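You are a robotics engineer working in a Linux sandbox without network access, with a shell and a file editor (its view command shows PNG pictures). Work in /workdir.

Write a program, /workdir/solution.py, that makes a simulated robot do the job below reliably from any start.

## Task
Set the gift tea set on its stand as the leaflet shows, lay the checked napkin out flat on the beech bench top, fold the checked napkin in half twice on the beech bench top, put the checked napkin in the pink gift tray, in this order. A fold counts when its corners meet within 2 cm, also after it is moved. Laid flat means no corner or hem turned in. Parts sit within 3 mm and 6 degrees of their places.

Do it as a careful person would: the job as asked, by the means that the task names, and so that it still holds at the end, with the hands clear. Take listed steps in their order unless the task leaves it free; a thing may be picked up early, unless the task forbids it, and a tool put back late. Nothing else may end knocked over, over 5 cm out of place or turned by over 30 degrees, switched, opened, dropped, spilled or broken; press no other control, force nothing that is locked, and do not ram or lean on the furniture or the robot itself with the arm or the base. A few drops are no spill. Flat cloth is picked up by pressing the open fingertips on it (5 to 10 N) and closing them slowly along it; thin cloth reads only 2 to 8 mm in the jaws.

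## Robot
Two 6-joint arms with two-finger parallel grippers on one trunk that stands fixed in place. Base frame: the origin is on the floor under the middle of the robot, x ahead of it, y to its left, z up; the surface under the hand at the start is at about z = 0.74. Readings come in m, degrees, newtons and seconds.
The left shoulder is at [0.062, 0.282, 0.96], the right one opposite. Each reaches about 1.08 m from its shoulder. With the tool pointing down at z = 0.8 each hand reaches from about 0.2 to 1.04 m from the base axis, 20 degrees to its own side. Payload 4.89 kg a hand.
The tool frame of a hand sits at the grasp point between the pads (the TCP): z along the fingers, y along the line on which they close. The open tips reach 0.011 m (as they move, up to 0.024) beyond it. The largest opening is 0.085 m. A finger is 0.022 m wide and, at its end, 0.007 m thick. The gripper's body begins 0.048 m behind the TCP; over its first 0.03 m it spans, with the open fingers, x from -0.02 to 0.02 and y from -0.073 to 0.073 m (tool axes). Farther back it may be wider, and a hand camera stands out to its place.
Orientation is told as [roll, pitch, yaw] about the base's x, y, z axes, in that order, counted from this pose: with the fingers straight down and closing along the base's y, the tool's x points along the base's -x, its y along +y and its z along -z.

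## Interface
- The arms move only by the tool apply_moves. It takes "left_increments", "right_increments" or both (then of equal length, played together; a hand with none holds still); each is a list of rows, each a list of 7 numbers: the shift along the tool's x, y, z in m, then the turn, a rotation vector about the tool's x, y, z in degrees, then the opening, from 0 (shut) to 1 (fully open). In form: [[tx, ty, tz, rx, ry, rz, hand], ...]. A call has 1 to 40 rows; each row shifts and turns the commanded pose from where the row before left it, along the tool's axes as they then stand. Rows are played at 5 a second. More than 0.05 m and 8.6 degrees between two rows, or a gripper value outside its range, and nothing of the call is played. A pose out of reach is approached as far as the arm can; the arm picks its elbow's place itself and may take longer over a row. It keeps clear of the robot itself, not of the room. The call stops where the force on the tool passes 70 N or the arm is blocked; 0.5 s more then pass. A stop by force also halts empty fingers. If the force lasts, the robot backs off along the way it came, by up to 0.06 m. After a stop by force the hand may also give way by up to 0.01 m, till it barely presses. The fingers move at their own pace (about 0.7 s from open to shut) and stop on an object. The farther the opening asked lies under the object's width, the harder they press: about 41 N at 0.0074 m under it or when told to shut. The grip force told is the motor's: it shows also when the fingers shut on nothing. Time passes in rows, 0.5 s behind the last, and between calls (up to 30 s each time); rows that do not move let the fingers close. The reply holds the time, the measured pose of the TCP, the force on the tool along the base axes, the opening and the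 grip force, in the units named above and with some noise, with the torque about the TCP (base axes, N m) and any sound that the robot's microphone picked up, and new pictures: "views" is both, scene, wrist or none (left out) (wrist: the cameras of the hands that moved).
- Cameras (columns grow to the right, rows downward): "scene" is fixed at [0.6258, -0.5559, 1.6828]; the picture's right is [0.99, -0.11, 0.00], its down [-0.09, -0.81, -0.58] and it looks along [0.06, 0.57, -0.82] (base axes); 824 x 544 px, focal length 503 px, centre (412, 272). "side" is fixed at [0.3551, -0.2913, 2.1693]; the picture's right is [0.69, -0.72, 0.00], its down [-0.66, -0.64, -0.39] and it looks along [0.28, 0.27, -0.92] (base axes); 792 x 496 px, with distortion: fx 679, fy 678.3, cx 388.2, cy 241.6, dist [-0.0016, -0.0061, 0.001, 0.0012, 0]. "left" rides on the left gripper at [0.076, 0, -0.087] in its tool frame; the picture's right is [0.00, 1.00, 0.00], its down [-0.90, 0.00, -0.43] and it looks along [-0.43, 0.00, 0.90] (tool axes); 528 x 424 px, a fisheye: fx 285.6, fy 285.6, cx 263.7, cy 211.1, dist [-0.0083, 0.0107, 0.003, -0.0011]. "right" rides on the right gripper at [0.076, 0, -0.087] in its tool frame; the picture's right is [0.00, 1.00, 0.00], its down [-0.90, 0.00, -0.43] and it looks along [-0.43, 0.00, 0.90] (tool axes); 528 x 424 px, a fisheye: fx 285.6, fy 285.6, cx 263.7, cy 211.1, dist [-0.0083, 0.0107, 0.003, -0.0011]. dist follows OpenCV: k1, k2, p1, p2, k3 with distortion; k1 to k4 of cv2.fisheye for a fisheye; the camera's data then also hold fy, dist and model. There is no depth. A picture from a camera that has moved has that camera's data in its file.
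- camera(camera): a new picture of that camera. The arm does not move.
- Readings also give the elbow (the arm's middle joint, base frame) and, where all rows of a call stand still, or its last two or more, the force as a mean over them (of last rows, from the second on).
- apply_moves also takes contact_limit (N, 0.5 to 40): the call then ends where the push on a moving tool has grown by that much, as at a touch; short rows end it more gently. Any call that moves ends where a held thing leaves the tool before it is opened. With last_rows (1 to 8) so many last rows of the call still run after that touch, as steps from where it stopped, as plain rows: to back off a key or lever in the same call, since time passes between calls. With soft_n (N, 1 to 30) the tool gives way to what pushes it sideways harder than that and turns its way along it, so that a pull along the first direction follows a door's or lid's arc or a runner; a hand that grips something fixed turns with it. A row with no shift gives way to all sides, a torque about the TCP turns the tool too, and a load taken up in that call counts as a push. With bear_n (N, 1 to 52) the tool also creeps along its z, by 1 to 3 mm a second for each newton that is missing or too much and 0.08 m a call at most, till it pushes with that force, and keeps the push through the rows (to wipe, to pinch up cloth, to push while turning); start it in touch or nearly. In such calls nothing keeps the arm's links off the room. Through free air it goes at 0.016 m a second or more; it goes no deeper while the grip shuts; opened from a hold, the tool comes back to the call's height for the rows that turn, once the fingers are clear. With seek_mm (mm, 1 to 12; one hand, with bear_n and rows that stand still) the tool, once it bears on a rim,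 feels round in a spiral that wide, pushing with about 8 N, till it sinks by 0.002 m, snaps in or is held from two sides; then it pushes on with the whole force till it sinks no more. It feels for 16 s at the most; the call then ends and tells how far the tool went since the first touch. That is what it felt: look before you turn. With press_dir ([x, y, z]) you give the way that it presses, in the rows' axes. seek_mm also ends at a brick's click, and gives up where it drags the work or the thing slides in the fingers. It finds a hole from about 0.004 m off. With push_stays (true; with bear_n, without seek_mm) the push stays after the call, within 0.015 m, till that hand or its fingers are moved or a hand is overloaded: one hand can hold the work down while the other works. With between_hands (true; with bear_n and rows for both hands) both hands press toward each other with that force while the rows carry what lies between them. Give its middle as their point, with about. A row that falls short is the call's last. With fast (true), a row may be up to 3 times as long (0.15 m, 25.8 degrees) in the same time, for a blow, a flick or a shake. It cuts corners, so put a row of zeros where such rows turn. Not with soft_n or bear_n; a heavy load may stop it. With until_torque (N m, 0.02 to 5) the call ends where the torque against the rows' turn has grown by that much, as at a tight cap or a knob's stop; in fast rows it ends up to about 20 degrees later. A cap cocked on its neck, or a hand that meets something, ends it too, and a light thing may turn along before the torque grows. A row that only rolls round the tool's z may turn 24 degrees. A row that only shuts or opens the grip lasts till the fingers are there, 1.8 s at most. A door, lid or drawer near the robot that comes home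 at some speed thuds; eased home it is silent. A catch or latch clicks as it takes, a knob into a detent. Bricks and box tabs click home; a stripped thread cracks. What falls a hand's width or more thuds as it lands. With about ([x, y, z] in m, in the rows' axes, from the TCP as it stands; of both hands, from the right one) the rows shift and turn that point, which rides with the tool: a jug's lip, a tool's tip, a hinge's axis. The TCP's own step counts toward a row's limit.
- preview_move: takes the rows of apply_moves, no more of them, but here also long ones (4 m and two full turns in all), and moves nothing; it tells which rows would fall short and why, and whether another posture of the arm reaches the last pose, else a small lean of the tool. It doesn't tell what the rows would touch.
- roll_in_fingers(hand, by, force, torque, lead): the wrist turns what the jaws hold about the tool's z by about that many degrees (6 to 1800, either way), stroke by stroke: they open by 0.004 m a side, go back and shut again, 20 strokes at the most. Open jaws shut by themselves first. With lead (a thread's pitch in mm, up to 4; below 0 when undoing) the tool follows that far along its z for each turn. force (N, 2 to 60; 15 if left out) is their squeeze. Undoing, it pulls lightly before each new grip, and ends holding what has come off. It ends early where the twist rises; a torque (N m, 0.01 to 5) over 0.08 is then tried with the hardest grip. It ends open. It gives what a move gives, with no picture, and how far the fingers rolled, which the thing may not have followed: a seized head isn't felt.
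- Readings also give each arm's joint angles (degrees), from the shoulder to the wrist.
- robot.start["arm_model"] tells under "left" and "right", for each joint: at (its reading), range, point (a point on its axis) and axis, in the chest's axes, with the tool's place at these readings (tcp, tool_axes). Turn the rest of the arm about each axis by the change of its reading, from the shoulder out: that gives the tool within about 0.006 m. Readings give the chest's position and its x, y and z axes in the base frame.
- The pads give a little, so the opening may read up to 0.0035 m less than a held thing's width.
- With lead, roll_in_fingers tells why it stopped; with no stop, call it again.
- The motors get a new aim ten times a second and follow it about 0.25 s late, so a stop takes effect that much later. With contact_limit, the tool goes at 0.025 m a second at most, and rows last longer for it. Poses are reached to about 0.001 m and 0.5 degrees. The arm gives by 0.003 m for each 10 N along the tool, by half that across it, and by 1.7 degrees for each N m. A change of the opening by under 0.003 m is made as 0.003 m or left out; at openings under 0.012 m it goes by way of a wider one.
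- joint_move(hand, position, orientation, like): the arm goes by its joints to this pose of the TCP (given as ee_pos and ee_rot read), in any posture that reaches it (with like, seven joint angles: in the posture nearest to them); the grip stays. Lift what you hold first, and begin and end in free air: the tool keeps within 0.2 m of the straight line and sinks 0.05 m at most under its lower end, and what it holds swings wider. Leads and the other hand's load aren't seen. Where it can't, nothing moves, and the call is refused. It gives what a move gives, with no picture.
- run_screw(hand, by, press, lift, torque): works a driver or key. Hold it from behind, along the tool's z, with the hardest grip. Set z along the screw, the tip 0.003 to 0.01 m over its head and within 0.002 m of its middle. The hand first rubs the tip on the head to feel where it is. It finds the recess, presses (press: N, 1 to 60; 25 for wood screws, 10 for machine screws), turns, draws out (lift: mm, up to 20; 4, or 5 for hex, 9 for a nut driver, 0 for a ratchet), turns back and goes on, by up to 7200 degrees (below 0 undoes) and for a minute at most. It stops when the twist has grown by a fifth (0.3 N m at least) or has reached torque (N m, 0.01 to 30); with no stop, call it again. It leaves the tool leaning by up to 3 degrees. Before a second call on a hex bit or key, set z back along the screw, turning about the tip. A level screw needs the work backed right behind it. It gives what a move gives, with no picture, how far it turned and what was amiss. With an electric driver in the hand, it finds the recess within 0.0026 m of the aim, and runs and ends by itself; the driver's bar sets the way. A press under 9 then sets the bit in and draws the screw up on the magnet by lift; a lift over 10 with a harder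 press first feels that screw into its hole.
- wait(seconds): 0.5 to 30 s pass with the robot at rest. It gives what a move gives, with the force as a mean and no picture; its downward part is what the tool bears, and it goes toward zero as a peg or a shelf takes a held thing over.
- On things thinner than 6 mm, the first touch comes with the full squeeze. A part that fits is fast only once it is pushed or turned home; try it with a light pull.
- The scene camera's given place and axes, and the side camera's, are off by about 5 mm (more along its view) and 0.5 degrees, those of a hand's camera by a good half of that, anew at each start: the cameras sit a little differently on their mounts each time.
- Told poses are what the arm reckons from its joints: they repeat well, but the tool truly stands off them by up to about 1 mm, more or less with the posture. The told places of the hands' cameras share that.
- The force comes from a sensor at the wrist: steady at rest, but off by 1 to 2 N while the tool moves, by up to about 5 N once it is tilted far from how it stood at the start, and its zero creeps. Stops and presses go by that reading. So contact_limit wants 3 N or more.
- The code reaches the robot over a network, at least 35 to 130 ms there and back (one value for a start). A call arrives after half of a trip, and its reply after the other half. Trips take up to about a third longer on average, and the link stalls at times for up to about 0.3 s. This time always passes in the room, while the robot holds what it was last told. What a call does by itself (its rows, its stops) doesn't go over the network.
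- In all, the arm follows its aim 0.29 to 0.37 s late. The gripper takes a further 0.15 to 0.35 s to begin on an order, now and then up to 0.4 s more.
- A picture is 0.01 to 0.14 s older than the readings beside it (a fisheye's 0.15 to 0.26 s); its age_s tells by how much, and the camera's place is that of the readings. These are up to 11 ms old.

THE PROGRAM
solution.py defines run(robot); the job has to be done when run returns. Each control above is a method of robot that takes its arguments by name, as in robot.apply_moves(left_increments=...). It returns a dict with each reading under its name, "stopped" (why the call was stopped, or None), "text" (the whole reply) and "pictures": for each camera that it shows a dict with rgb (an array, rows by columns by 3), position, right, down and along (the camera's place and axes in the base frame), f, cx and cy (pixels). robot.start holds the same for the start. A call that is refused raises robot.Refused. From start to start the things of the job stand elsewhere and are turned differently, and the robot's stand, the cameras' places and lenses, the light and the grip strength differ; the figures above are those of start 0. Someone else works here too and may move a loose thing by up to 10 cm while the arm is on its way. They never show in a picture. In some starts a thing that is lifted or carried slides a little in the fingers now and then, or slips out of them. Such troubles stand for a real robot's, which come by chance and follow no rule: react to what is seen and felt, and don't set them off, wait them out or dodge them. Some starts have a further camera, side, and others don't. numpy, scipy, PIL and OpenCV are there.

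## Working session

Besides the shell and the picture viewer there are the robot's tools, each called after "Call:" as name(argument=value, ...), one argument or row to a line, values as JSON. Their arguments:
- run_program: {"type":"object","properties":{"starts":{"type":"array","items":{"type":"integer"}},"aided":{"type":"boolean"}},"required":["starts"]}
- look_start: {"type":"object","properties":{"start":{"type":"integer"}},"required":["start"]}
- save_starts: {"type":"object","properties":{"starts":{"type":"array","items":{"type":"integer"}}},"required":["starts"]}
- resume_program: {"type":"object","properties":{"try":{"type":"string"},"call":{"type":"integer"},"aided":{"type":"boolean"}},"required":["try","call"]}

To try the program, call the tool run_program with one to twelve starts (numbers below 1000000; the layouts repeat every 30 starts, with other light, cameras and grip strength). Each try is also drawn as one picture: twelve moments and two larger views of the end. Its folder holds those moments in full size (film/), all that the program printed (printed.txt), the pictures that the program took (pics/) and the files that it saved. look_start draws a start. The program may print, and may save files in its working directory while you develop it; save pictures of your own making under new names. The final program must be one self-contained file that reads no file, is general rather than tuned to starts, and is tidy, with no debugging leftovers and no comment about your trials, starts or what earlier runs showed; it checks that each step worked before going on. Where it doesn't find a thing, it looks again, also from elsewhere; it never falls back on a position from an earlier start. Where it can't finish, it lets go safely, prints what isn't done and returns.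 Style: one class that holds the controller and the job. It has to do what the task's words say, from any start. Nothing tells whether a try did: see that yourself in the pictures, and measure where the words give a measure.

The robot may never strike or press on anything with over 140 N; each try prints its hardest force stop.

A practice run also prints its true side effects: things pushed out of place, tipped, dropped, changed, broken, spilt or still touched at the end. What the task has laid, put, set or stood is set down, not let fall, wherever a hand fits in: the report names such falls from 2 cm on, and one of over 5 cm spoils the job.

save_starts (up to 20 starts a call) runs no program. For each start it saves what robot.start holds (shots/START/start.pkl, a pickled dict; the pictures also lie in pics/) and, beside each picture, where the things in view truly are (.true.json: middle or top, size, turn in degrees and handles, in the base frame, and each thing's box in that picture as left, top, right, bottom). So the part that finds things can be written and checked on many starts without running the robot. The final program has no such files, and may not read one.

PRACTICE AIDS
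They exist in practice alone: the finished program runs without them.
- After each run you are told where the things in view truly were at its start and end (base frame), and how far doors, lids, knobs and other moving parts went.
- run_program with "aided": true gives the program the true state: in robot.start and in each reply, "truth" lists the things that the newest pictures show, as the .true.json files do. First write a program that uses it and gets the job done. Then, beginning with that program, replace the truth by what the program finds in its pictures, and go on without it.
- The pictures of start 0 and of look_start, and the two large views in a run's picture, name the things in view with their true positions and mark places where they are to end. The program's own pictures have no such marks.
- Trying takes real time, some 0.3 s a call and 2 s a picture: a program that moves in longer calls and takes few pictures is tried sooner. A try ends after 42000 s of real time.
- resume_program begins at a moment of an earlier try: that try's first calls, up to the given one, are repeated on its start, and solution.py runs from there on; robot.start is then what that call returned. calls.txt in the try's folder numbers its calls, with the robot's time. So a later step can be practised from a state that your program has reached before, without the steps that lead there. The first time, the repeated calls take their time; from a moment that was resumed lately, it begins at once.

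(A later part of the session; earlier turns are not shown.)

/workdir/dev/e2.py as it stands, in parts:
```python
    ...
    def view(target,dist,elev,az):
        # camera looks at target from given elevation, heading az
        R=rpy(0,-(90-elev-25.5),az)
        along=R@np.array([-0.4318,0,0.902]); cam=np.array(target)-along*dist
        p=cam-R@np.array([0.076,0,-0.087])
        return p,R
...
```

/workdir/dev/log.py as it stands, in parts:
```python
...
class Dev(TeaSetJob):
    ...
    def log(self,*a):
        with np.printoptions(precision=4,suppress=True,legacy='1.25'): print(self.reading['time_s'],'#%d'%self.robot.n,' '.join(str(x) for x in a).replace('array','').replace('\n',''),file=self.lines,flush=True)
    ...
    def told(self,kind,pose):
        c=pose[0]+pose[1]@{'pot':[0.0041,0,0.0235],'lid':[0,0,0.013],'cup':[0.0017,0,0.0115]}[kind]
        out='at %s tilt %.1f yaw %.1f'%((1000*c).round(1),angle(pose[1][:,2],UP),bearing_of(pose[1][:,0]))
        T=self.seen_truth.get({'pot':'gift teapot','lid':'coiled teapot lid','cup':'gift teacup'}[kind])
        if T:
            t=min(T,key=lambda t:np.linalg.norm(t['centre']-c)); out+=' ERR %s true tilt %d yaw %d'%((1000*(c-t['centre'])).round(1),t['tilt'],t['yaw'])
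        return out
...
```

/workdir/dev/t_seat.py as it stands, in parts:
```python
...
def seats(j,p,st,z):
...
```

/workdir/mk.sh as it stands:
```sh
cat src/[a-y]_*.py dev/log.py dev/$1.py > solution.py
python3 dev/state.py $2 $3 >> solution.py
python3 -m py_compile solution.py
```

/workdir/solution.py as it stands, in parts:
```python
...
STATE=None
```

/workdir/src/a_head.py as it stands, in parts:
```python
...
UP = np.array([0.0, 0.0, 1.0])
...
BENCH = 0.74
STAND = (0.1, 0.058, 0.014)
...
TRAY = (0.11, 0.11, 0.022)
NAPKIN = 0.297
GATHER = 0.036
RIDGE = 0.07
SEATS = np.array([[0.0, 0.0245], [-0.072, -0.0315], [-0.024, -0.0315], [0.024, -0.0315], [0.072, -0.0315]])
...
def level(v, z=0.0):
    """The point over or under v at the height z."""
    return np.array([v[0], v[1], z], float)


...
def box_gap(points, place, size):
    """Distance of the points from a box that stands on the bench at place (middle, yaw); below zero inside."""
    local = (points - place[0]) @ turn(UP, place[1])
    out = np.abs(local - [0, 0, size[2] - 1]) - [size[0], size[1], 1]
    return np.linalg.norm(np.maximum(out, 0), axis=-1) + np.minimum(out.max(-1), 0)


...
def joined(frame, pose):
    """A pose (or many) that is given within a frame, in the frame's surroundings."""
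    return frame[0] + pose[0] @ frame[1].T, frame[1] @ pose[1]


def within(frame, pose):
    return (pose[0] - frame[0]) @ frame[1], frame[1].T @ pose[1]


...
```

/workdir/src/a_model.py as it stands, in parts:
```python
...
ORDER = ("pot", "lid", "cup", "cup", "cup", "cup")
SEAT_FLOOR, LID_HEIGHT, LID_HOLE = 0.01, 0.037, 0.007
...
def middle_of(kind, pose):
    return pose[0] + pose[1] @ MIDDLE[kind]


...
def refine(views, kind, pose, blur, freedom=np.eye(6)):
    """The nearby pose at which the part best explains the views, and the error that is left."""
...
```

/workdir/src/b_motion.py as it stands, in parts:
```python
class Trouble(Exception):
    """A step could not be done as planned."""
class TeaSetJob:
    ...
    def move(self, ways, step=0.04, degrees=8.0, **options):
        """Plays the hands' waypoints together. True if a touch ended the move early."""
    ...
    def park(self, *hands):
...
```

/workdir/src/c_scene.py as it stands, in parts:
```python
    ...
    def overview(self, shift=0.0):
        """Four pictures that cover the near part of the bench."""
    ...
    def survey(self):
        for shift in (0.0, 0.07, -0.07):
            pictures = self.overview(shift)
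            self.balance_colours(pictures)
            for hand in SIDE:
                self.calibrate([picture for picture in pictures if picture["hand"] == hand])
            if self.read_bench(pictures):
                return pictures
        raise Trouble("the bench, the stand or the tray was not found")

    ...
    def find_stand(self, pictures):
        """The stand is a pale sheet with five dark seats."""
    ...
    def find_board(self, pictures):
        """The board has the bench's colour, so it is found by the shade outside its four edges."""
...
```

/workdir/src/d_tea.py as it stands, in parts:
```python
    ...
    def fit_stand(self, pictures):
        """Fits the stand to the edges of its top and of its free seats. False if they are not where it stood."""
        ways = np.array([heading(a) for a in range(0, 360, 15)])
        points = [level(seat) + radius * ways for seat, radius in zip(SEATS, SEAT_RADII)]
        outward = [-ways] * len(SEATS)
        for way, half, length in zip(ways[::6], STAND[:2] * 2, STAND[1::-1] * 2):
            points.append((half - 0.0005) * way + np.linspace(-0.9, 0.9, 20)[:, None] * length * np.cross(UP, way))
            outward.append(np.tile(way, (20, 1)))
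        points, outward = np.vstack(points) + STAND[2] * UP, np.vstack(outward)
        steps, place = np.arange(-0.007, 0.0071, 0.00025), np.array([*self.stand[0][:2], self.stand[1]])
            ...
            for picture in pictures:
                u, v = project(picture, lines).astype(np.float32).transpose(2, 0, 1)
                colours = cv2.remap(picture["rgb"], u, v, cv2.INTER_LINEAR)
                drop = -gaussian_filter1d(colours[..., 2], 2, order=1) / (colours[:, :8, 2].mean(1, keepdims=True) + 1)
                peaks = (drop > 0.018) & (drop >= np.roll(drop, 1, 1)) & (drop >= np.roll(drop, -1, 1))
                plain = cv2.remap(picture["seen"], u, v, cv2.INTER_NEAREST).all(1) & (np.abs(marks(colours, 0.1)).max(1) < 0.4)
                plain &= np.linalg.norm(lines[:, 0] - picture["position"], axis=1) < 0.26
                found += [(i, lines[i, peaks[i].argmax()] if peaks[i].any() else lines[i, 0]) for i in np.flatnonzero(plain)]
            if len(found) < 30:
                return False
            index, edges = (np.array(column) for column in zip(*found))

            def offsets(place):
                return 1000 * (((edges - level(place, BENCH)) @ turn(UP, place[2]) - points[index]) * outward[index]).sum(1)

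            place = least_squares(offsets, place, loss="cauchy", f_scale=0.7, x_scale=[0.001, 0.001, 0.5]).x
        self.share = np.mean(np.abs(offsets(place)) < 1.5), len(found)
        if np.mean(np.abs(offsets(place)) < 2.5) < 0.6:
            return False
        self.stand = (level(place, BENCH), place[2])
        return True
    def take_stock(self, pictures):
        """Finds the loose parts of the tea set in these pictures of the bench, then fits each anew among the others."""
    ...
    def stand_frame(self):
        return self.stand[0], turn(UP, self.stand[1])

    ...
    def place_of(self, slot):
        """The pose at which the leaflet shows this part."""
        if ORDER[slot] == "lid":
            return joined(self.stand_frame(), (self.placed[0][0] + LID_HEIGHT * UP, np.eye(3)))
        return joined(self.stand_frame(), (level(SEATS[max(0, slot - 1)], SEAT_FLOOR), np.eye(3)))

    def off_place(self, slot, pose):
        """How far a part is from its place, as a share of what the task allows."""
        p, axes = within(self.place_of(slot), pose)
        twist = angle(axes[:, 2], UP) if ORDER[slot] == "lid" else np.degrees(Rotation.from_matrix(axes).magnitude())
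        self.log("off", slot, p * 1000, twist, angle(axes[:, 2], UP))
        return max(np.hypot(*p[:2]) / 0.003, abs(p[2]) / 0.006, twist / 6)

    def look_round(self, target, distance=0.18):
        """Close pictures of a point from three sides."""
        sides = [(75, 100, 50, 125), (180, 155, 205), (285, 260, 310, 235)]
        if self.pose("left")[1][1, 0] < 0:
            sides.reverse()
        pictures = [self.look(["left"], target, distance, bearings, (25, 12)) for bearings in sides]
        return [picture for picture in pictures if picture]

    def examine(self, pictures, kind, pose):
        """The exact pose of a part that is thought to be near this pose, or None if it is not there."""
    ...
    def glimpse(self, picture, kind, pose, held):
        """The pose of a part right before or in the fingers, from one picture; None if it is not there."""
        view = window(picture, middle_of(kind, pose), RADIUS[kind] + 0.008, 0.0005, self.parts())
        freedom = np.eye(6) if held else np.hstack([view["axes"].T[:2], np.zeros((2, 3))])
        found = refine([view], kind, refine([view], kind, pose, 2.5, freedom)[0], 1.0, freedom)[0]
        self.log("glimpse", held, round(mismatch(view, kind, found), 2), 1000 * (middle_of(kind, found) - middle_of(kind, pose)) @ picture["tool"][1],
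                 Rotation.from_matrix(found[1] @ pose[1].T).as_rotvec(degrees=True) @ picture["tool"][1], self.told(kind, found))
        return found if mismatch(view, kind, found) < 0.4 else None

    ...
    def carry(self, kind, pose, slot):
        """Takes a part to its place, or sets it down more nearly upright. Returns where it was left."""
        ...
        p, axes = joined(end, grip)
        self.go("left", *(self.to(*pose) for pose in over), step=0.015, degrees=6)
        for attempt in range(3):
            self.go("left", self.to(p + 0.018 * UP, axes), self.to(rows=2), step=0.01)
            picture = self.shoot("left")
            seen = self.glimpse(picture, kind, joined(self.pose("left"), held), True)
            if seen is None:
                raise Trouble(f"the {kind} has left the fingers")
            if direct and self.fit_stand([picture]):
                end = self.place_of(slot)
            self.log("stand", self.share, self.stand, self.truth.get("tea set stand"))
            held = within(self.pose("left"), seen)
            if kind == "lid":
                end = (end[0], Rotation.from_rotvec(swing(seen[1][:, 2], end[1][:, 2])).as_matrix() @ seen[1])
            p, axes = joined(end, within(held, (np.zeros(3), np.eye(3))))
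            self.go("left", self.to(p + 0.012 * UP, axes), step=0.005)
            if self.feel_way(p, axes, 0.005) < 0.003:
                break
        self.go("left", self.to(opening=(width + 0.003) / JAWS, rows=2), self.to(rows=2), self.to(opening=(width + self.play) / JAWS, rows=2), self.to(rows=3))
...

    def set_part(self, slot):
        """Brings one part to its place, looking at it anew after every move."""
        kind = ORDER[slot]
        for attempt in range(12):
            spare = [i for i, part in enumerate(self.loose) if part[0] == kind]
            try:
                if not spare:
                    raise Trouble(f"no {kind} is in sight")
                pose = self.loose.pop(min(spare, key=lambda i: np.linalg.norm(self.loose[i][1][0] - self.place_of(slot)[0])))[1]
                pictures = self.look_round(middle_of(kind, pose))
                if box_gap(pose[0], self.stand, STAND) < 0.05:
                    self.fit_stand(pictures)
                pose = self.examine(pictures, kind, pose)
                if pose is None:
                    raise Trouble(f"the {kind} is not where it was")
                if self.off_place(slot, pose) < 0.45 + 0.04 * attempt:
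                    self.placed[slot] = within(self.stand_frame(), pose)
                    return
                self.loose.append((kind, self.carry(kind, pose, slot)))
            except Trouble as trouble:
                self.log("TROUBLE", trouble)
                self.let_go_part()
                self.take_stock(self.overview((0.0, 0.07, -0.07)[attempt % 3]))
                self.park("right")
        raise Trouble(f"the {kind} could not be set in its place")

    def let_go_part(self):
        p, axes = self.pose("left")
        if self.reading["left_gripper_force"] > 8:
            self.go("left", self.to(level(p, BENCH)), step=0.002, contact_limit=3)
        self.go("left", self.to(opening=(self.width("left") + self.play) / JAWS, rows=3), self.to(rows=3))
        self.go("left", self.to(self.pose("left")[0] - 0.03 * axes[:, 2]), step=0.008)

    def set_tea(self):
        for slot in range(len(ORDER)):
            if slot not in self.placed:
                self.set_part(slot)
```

```bash
cd /workdir && python3 - <<'E'
s=open('src/d_tea.py').read()
s=s.replace('''"""Fits the stand to the edges of its top and of its free seats. False if they are not where it stood."""''','''"""Fits the stand to the edges of its top and of its free seats, if enough of them are in view."""''')
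s=s.replace('''            if len(found) < 30:
                return False
''','''            if len(found) < 45:
                return
''')
s=s.replace('''            return False
        self.stand = (level(place, BENCH), place[2])
        return True
''','''            raise Trouble("the stand is not where it was")
        self.stand = (level(place, BENCH), place[2])

    def see_stand(self):
        """Close pictures of the stand, which is looked for anew if it is not where it was."""
        for shift in SHIFTS:
            self.park("right")
            pictures = self.look_round(self.stand[0], 0.21)
            with contextlib.suppress(Trouble):
                self.fit_stand(pictures)
                return pictures
            self.stand = self.find_stand(self.overview(shift)) or self.stand
        raise Trouble("the stand was not found")
''')
s=s.replace('''        if ORDER[slot] == "lid":
            return joined(self.stand_frame(), (self.placed[0][0] + LID_HEIGHT * UP, np.eye(3)))
        return joined(self.stand_frame(), (level(SEATS[max(0, slot - 1)], SEAT_FLOOR), np.eye(3)))
''','''        p = self.placed[0][0] + LID_HEIGHT * UP if ORDER[slot] == "lid" else level(SEATS[max(0, slot - 1)], SEAT_FLOOR)
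        return joined(self.stand_frame(), (p, np.eye(3)))
''')
s=s.replace('''        freedom = np.eye(6) if held else np.hstack([view["axes"].T[:2], np.zeros((2, 3))])
        found = refine([view], kind, refine([view], kind, pose, 2.5, freedom)[0], 1.0, freedom)[0]
''','''        *sideways, along = np.hstack([view["axes"].T, np.zeros((3, 3))])
        freedom = np.vstack([sideways, np.eye(6)[3:] if held else np.zeros((0, 6))])
        found, error = refine([view], kind, refine([view], kind, pose, 2.5, freedom)[0], 1.0, freedom)
        if held:
            slid, less = refine([view], kind, found, 1.0, np.vstack([freedom, along]))
            found = slid if less < 0.7 * error else found
''')
s=s.replace('''            if direct and self.fit_stand([picture]):
                end = self.place_of(slot)
''','''            if direct:
                self.fit_stand([picture])
                end = self.place_of(slot)
''')
a=s.index("    def set_part"); b=s.index("    def let_go_part")
s=s[:a]+'''    def set_part(self, slot):
        """Brings one part to its place, looking at it anew after every move."""
        kind, missed = ORDER[slot], []
        for attempt in range(12):
            goal = self.place_of(slot)
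            spare = {i: np.linalg.norm(pose[0] - goal[0]) + sum(np.linalg.norm(pose[0] - p) < 0.015 for p in missed)
                     for i, (name, pose) in enumerate(self.loose) if name == kind}
            guess = self.loose.pop(min(spare, key=spare.get))[1] if spare else goal
            try:
                pictures = self.look_round(middle_of(kind, guess))
                if box_gap(guess[0], self.stand, STAND) < 0.02:
                    self.fit_stand(pictures)
                pose = self.examine(pictures, kind, guess)
                if pose is None:
                    missed.append(guess[0])
                    raise Trouble(f"the {kind} is not where it was")
                if self.off_place(slot, pose) < 0.45 + 0.04 * attempt:
                    self.placed[slot] = within(self.stand_frame(), pose)
                    return
                self.loose.append((kind, self.carry(kind, pose, slot)))
            except Trouble as trouble:
                self.log("TROUBLE", trouble)
                self.let_go_part()
                self.see_stand()
                pictures = self.overview(SHIFTS[attempt % 3])
                self.board = self.find_board(pictures) or self.board
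                self.take_stock(pictures)
                self.park("right")
        raise Trouble(f"the {kind} could not be set in its place")

'''+s[b:]
a=s.index("    def set_tea")
s=s[:a]+'''    def check_tea(self):
        """Looks at the stand and keeps as placed only the parts that still sit in their places."""
        pictures = self.see_stand()
        for slot in sorted(self.placed):
            was = joined(self.stand_frame(), self.placed.pop(slot))
            if ORDER[slot] != "lid" or 0 in self.placed:
                pose = self.examine(pictures, ORDER[slot], was)
                if pose is not None and self.off_place(slot, pose) < 0.9:
                    self.placed[slot] = within(self.stand_frame(), was)

    def set_tea(self):
        """Sets what is missing on the stand, in the leaflet's order."""
        for _ in range(3):
            self.check_tea()
            if len(self.placed) == len(ORDER):
                return
            for slot in range(len(ORDER)):
                if slot not in self.placed:
                    self.set_part(slot)
'''
open('src/d_tea.py','w').write(s)
s=open('src/a_head.py').read()
s=s.replace("NAPKIN = 0.297\n","NAPKIN = 0.297\nSHIFTS = (0.0, 0.07, -0.07)\n")
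open('src/a_head.py','w').write(s)
s=open('src/c_scene.py').read()
s=s.replace("for shift in (0.0, 0.07, -0.07):","for shift in SHIFTS:")
open('src/c_scene.py','w').write(s)
E
cat > dev/m6.py <<'E'
def main(j):
    if not STATE:
        P=j.survey(); j.take_stock(P)
        for part in j.loose: j.log('stock',part[0],j.told(*part))
    j.set_tea(); j.park('left')
E
grep -n "0.07, -0.07" src/*.py; sh mk.sh m6; cat src/f_cloth.py | sed -n 1,300p
```

```text
src/a_head.py:32:SHIFTS = (0.0, 0.07, -0.07)

    # ------------------------------------------------------------------ seeing the napkin

    def outline(self, pictures, middle, half, cell):
        """The napkin round middle as seen from above: its border in steps of 1 mm, anticlockwise; or None."""
        image, seen, places = self.plan_view(pictures, middle - half, middle + half, cell, BENCH + 0.002)
        on_bench = (places[..., 0] > self.front) & (places[..., 1] > self.right_edge)
        mask = self.cloth_mask(image, seen & on_bench, cell)
        if not mask.any():
            return None
        cells = cv2.findContours(mask.astype(np.uint8), cv2.RETR_EXTERNAL, cv2.CHAIN_APPROX_NONE)[0][0][:, 0, ::-1]
        border = gaussian_filter1d(places[cells[:, 0], cells[:, 1]], 0.0012 / cell, axis=0, mode="wrap")
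        border = border if np.cross(border, np.roll(border, -1, 0))[:, 2].sum() > 0 else border[::-1]
        way = np.r_[0, np.cumsum(np.linalg.norm(np.diff(border, axis=0), axis=1))]
        border = np.column_stack([np.interp(np.arange(0, way[-1], 0.001), way, column) for column in border.T])
        seen[[0, -1]] = seen[:, [0, -1]] = False
        (xx, xy), (_, yy) = (np.gradient(slope) for slope in np.gradient(tones(image, 0.002 / cell)[0]))
        weave = (xx - yy + 2j * xy) ** 2 / (np.hypot(xx - yy, 2 * xy) + 1e-9)
        inner = grown(mask, -0.005 / cell)
        return {"border": border, "area": mask.sum() * cell ** 2, "middle": level(places[mask].mean(0), BENCH),
                "cut": places[mask & grown(~seen & on_bench, 3)], "inner": places[inner], "weave": weave[inner],
                "hidden": places[~seen | ~on_bench][::3]}

    def see_napkin(self, hands=("right", "left"), distance=0.44, whole=True):
        """The napkin's outline, from further viewpoints until all of it is in the pictures."""
        pictures, target, view = [], self.napkin, None
        for attempt in range(4):
            if target is not None:
                picture = self.look(hands, target, distance if attempt == 0 else 0.34, tilts=(5, 18, 30, 42))
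                pictures += [picture] if picture else []
                view = self.outline(pictures, self.napkin, 0.36, 0.00125)
            if view is None and whole:
                pictures = self.overview(0.04 * attempt)
                view = self.outline(pictures, np.array([0.65, 0.0, BENCH]), 0.6, 0.002)
            if view is not None:
                self.napkin = view["middle"]
                if len(view["cut"]) < 10 or not whole:
                    break
                target = level(view["cut"][len(view["cut"]) // 2] + self.napkin, 2 * BENCH) / 2
        if view is None:
            raise Trouble("the napkin was not found")
        return view

    @staticmethod
    def line_through(points):
        middle = points.mean(0)
        direction = np.linalg.svd(points - middle, full_matrices=False)[2][0]
        return middle, direction * np.sign(direction @ (points[-1] - points[0]))

    @staticmethod
    def crossing(a, b):
        return a[0] + a[1] * np.cross(b[0] - a[0], b[1])[2] / np.cross(a[1], b[1])[2]

    @staticmethod
    def along_checks(view, point, direction):
        """1 if the checks round the point run along the direction, -1 if they run slantwise to it."""
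        weave = view["weave"][np.linalg.norm(view["inner"] - point, axis=1) < 0.02]
        return (weave.sum() * (direction[0] - 1j * direction[1]) ** 4).real / (np.abs(weave).sum() + 1e-9)

    def corners(self, view):
        """Corners of the napkin that lie free: right angles of the border whose legs follow the checks."""
        border, found = view["border"], []
        for near, far in ((5, 26), (15, 42)):
            legs = [np.roll(border, -s * far, 0) - np.roll(border, -s * near, 0) for s in (1, -1)]
            opening = np.degrees(np.arctan2(np.cross(*legs)[:, 2], (legs[0] * legs[1]).sum(1)))
            crooked = 2 * (far - near) - 1000 * sum(np.linalg.norm(leg, axis=1) for leg in legs)
            chord = np.linalg.norm(np.roll(border, near, 0) - np.roll(border, -near, 0), axis=1)
            cost = np.abs(opening - 90) / 20 + crooked / 1.5
            candidates = np.flatnonzero(cost < 1.3)
            for i in candidates[np.argsort(cost[candidates] + 0.3 * chord[candidates] / (0.001 * near))]:
                lines = [self.line_through(border[(i + s * np.arange(near, far)) % len(border)]) for s in (1, -1)]
                point, inward = self.crossing(*lines), unit(lines[0][1] + lines[1][1])
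                if any(np.linalg.norm(point - corner["point"]) < 0.025 for corner in found):
                    continue
                aligned = -self.along_checks(view, point + 0.027 * inward, inward)
                around = border[(i + np.arange(-20, 21)) % len(border)]
                tip = around[(around @ inward).argmin()]
                hidden = len(view["hidden"]) and np.linalg.norm(view["hidden"] - tip, axis=1).min() < 0.012
                if aligned > 0.25 and not hidden:
                    found.append({"point": point, "tip": tip, "inward": inward, "hems": [line[1] for line in lines], "index": i,
                                  "quality": aligned - 0.3 * cost[i] - 20 * np.linalg.norm(point - tip)})
        return sorted(found, key=lambda corner: -corner["quality"])

    def quadrangle(self, view):
        """The four-sided figure that the border follows: its corners, how much each lacks, and the deepest bay."""
        border = view["border"]
        middle, yaw, sides = rectangle(border)
        lines, stretches = [], []
        for k in range(4):
            out, along = heading(yaw + 90 * k), heading(yaw + 90 * k + 90)
            depth, offset = sides[k % 2] / 2 - (border - middle) @ out, (border - middle) @ along
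            stretch = (np.abs(offset) < sides[1 - k % 2] / 2 - 0.035) & (depth < min(sides) / 2)
            if stretch.sum() < 40:
                return None
            points = border[stretch][np.argsort(offset[stretch])]
            keep = np.ones(len(points), bool)
            for _ in range(3):
                line = self.line_through(points[keep])
                inside = (points - line[0]) @ np.cross(UP, line[1])
                keep = inside <= max(0.002, np.median(inside))
            lines.append(line)
            stretches.append(np.column_stack([points, inside]))
        points = np.array([self.crossing(a, b) for a, b in zip(lines, lines[1:] + lines[:1])])
        lack, stretches = np.linalg.norm(border - points[:, None], axis=-1).min(1), np.vstack(stretches)
        apart = (np.linalg.norm(stretches[:, None, :3] - points, axis=-1) > 0.015 + 1.6 * lack).all(1)
        return {"points": points, "lack": lack, "bay": stretches[apart, 3].max(initial=0.0),
                "sides": np.linalg.norm(np.roll(points, -1, 0) - points, axis=1)}

    def spots(self, view):
        """Where the napkin can be pinched: its corners, then other points at which the border sticks out."""
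        border, spots = view["border"], self.corners(view)
        ahead, behind = np.roll(border, -18, 0) - border, np.roll(border, 18, 0) - border
        sharpness = np.cross(ahead, behind)[:, 2] / 0.018 ** 2
        for i in np.argsort(-sharpness):
            if sharpness[i] > -0.1 and all(np.linalg.norm(border[i] - spot["tip"]) > 0.04 for spot in spots):
                spots.append({"point": border[i], "tip": border[i], "inward": unit(np.cross(UP, ahead[i] - behind[i])),
                              "hems": [unit(ahead[i]), unit(behind[i])], "index": i, "quality": 0.3 * sharpness[i] - 1})
        return spots

    def hem_pairs(self, view, spots):
        """Pairs of spots, anticlockwise, with the border's length between them; those most likely joined by a hem first."""
        border, pairs = view["border"], []
        hemlike = [self.along_checks(view, point, unit(ahead - behind))
                   for point, ahead, behind in zip(border[::10], np.roll(border, -6, 0)[::10], np.roll(border, 6, 0)[::10])]
        for a, b in itertools.permutations(spots, 2):
            steps = (b["index"] - a["index"]) % len(border)
            if 0.15 < np.linalg.norm(a["point"] - b["point"]) < 0.315 and steps < 400:
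                passed = sum(25 < (spot["index"] - a["index"]) % len(border) < steps - 25 for spot in spots if spot["quality"] > -0.4)
                rank = a["quality"] + b["quality"] - 0.009 * max(0, abs(steps - 290) - 10) - 0.3 * passed
                rank += 0.7 * np.take(hemlike, a["index"] // 10 + np.arange(2, steps // 10 - 1), mode="wrap").mean()
                pairs.append((rank, a, b, steps / 1000))
        return sorted(pairs, key=lambda pair: -pair[0])

    # ------------------------------------------------------------------ handling the napkin

    def pinch_poses(self, spot, axes, gather=GATHER):
        """Poses above the spot, with the fingers down astride the napkin's border, and with them shut."""
        half = gather / 2 + 0.003
        down = self.touching(level(spot["tip"] + (gather - half) * spot["inward"], BENCH + 0.004), axes, 2 * half / JAWS)
        return (down[0] + 0.08 * UP, axes), down, (down[0] + 0.7 * half * spot["inward"], axes)

    def pinch_ways(self, hand, spot, leans=(0, 20, -20)):
        """Tool axes with which that hand can pinch there."""
        sides = [s * np.cross(UP, spot["inward"]) for s in (1, -1)]
        ways = [tool(side, side, lean) for lean in leans for side in sides]
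        return [axes for axes in ways if all(reach(hand, *pose) for pose in self.pinch_poses(spot, axes))
                and self.clear({hand: self.pinch_poses(spot, axes)[1]}, 0.5)]

    def pinch(self, grips, gather=GATHER, exact=False):
        """Pinches the napkin (hand -> spot, axes); the inner finger stays where it is set down.

        Unless the spots are exact, they are corrected by a look from close by."""
        self.travel({hand: self.pinch_poses(*grip, gather)[0] for hand, grip in grips.items()},
                    (gather + 0.006) / JAWS, BENCH + 0.08)
        poses = {}
        for hand, (spot, axes) in grips.items():
            view = self.outline([self.shoot(hand)], spot["tip"], 0.07, 0.0007)
            offsets = view["border"] - spot["tip"] if view else np.ones((1, 3))
            offsets = offsets[np.linalg.norm(offsets, axis=1) < 0.025]
            outermost = offsets @ spot["inward"] + 0.4 * np.abs(offsets @ np.cross(UP, spot["inward"]))
            if len(offsets) < 10 or np.linalg.norm(offsets[outermost.argmin()]) > 0.022:
                raise Trouble("the napkin is not where it was seen")
            self.log('offset',hand,offsets[outermost.argmin()])
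            poses[hand] = self.pinch_poses({**spot, "tip": spot["tip"] + offsets[outermost.argmin()] * (not exact)}, axes, gather)
        self.move({hand: [self.to(down[0] + 0.02 * UP), self.to(*down, rows=2)] for hand, (_, down, _) in poses.items()}, 0.03)
        self.gather({hand: shut[0] - down[0] for hand, (_, down, shut) in poses.items()}, 4)

    def gather(self, shifts, rows):
        """Presses the open fingertips on the cloth and closes them along it, while each hand moves by its shift."""
        self.move({hand: [self.to(rows=4), self.to(self.pose(hand)[0] + shift, opening=0.12, rows=rows), self.to(opening=0)]
                   for hand, shift in shifts.items()}, bear_n=7)
        self.move({hand: [self.to(self.pose(hand)[0] + 0.015 * UP, rows=2)] for hand in shifts})
        self.log('pinched',{h:self.width(h) for h in shifts})
        if not all(self.holding(hand) for hand in shifts):
            raise Trouble("a pinch came up empty")

    def follow(self, stations, step=0.03):
        self.move({hand: [self.to(*station[hand]) for station in stations] for hand in stations[0]}, step)

    @staticmethod
    def release(station):
        """Stations by which leaning hands lift the upper finger off the cloth and draw the lower one out from under it."""
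        return [{hand: (p + 0.015 * np.sign(axes[2, 1]) * axes[:, 1] - back * unit(level(axes[:, 2])) + up * UP, axes)
                 for hand, (p, axes) in station.items()} for back, up in ((0, 0), (0.045, 0.003), (0.045, 0.045))]

    def let_go(self, station, retreat):
        """Opens the hands that stand at the station, and withdraws them to the retreat."""
        opened, out, raised = self.release(station)
        self.move({hand: [self.to(level(station[hand][0], opened[hand][0][2]), opening=0.1), self.to(*opened[hand], 0.35, 2),
                          self.to(rows=3), self.to(*out[hand], rows=4), self.to(*raised[hand], rows=2), self.to(*retreat[hand])]
                   for hand in station})

    def put_down(self):
        """Brings whatever cloth the hands still hold back onto the bench and lets go of it there."""
        holders = [hand for hand in SIDE if self.holding(hand)]
        with contextlib.suppress(Trouble):
            if holders and max(self.pose(hand)[0][2] for hand in holders) > BENCH + 0.07:
                if len(holders) == 1:
                    self.go(OTHER[holders[0]], self.to(opening=0.4), self.to(rows=3))
                    self.park(OTHER[holders[0]])
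                self.napkin = np.array([self.front + 0.2, self.lane, BENCH])
                places = {hand: self.napkin + [0.1, 0.1 * SIDE[hand] * (len(holders) - 1), 0.035] for hand in holders}
                self.move({hand: [self.to(level(places[hand], BENCH + 0.22), tool(self.pose(hand)[1][:, 0])),
                                  self.to(places[hand])] for hand in holders}, 0.03)
        for hand in SIDE:
            with contextlib.suppress(Trouble):
                if self.opening[hand] < 0.3 or self.pose(hand)[0][2] < BENCH + 0.06:
                    self.go(hand, self.to(self.pose(hand)[0] + 0.01 * UP), self.to(opening=max(0.4, self.opening[hand])),
                            self.to(rows=3), self.to(self.pose(hand)[0] + 0.06 * UP, rows=3))

    def spread_stations(self, sides, gap, style):
        """Stations of both hands as they hang the napkin before the bench's edge and draw it onto the top."""
        hang_bearing, hang_lean, diagonal, lean = style

        def station(x, z, share):
            poses = {}
            for hand, side in sides.items():
                s, roll = SIDE[hand], diagonal * share
                axes = tool(side * heading(s * (90 + roll)), heading(s * (hang_bearing + share * (diagonal - hang_bearing))),
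                            hang_lean + share * (lean - hang_lean))
                poses[hand] = self.touching(np.array([self.front + x, self.lane + s * gap / 2, BENCH + z]), axes)
            return poses

        return [station(*step) for step in ((0.12, 0.31, 0), (-0.05, 0.31, 0), (-0.05, 0.2, 0), (0.03, 0.17, 0), (0.14, 0.1, 0.3),
                                            (0.24, 0.035, 0.75), (0.305, 0.008, 1), (0.325, 0.005, 1))]

    def plan_spread(self, grips, hems):
        """How to spread the napkin from these pinches, with the hems that lead from each to the other; or None."""
        sides = {hand: -np.sign(grips[hand][1][:, 0] @ hems[hand]) for hand in SIDE}
        poses = {hand: self.pinch_poses(*grip)[2] for hand, grip in grips.items()}
        tips = {hand: p + TIP * axes[:, 2] for hand, (p, axes) in poses.items()}
        across, middle = level(tips["left"] - tips["right"]), (tips["left"] + tips["right"]) / 2
        gap = min(np.linalg.norm(across), 0.22)
        middle = np.array([np.clip(middle[0], self.front + 0.12, self.front + 0.3), self.lane - 0.02, BENCH + 0.22])
        rise = [{hand: (p + 0.04 * UP, axes) for hand, (p, axes) in poses.items()}, {}]
        for hand, side in sides.items():
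            out = SIDE[hand] * unit(across)
            rise[1][hand] = self.touching(middle + out * gap / 2, tool(side * out, out, 20))
        if not self.free(poses) or not self.carriable(rise):
            return None
        for end, hang in itertools.product(((45, 45), (30, 42), (45, 32), (15, 35), (60, 35)), ((90, 30), (45, 35), (10, 30))):
            stations = self.spread_stations(sides, 0.25, hang + end)
            if self.clear(stations[-1]) and self.carriable(rise[1:] + stations + self.release(stations[-1]) + stations[4:5]):
                return sides, rise, hang + end, gap
        return None

    def spread(self, sides, rise, style, gap):
        """With the napkin in both hands: pulls it straight between them and lays it out."""
        self.follow(rise + self.spread_stations(sides, gap, style)[:1], 0.04)
        pulls = []
        for gap in (gap, *np.arange(gap + 0.01, 0.272, 0.008)):
            self.follow(self.spread_stations(sides, gap, style)[:1])
            self.move({hand: [self.to(rows=4)] for hand in SIDE})
            pulls.append((self.force("right") - self.force("left"))[1] / 2)
            if pulls[-1] - np.median(pulls) > 1.0:
                break
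        self.log('gap',gap,np.array(pulls),style,sides)
        stations = self.spread_stations(sides, gap - 0.004, style)
        self.follow(stations[1:3], 0.035)
        self.follow(stations[3:], 0.025)
        self.let_go(stations[-1], stations[4])
        self.napkin = np.array([self.front + 0.2, self.lane, BENCH])

    def spread_by_pair(self, pairs, crosswise):
        """Spreads the napkin from the ends of a hem that lies straight. False if there is none in reach.

        A hem that lies across the bench is preferred if crosswise, else one that runs away from the robot."""
        choices = []
        for rank, a, b, length in pairs:
            if np.linalg.norm(a["point"] - b["point"]) > max(0.88 * length, 0.22) and rank > pairs[0][0] - 0.9:
                for ends in (((a, 0), (b, 1)), ((b, 1), (a, 0))):
                    across = unit(ends[0][0]["point"] - ends[1][0]["point"])[1]
                    bonus = 0.15 * (ends[0][0] is a) + (0.2 if crosswise else -0.8) * abs(across) + 0.1 * across
                    choices += [(rank + bonus, dict(zip(SIDE, ends)))] * int(across > -0.4)
        for rank, ends in sorted(choices, key=lambda choice: -choice[0])[:10]:
            for both in itertools.product(*(self.pinch_ways(hand, ends[hand][0]) for hand in SIDE)):
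                grips = {hand: (ends[hand][0], axes) for hand, axes in zip(SIDE, both)}
                plan = self.plan_spread(grips, {hand: spot["hems"][leg] for hand, (spot, leg) in ends.items()})
                if plan:
                    self.log('pair',rank,[(c['tip'],round(c['quality'],2)) for c,_ in ends.values()])
                    self.pinch(grips)
                    self.spread(*plan)
                    return True
        return False

    def draw_out(self, leads, view):
        """The right hand draws the napkin along the bench by one of these corners (spot, hem) and keeps hold of it."""
        self.park("left")
        for (spot, hem), x, bearing in itertools.product(leads, (0.17, 0.24), (90, 60, 120)):
            goal = np.array([self.front + x, max(self.lane - 0.15, self.right_edge + 0.12), BENCH])
            twist = Rotation.from_rotvec(swing(hem, heading(bearing))).as_matrix()
            moved = {"tip": goal, "inward": twist @ spot["inward"]}
            taut = np.linalg.norm(view["border"] - goal, axis=1).max() > 0.31
            path = [(0.12, 0.06)] if taut else [(0.27, 0.25), (0.27, 0.38), (0.2, 0.24), (0.09, 0.09)]
            for axes in self.pinch_ways("right", spot):
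                above, _, shut = self.pinch_poses(spot, axes)
                end = tool(twist @ axes[:, 0])
                stations = [(shut[0] + 0.05 * UP, axes), *(self.touching(goal + [0, y, z], end) for y, z in path),
                            (self.pinch_poses(moved, end)[2][0] + 0.012 * UP, end)]
                stations = [{"right": pose} for pose in stations]
```

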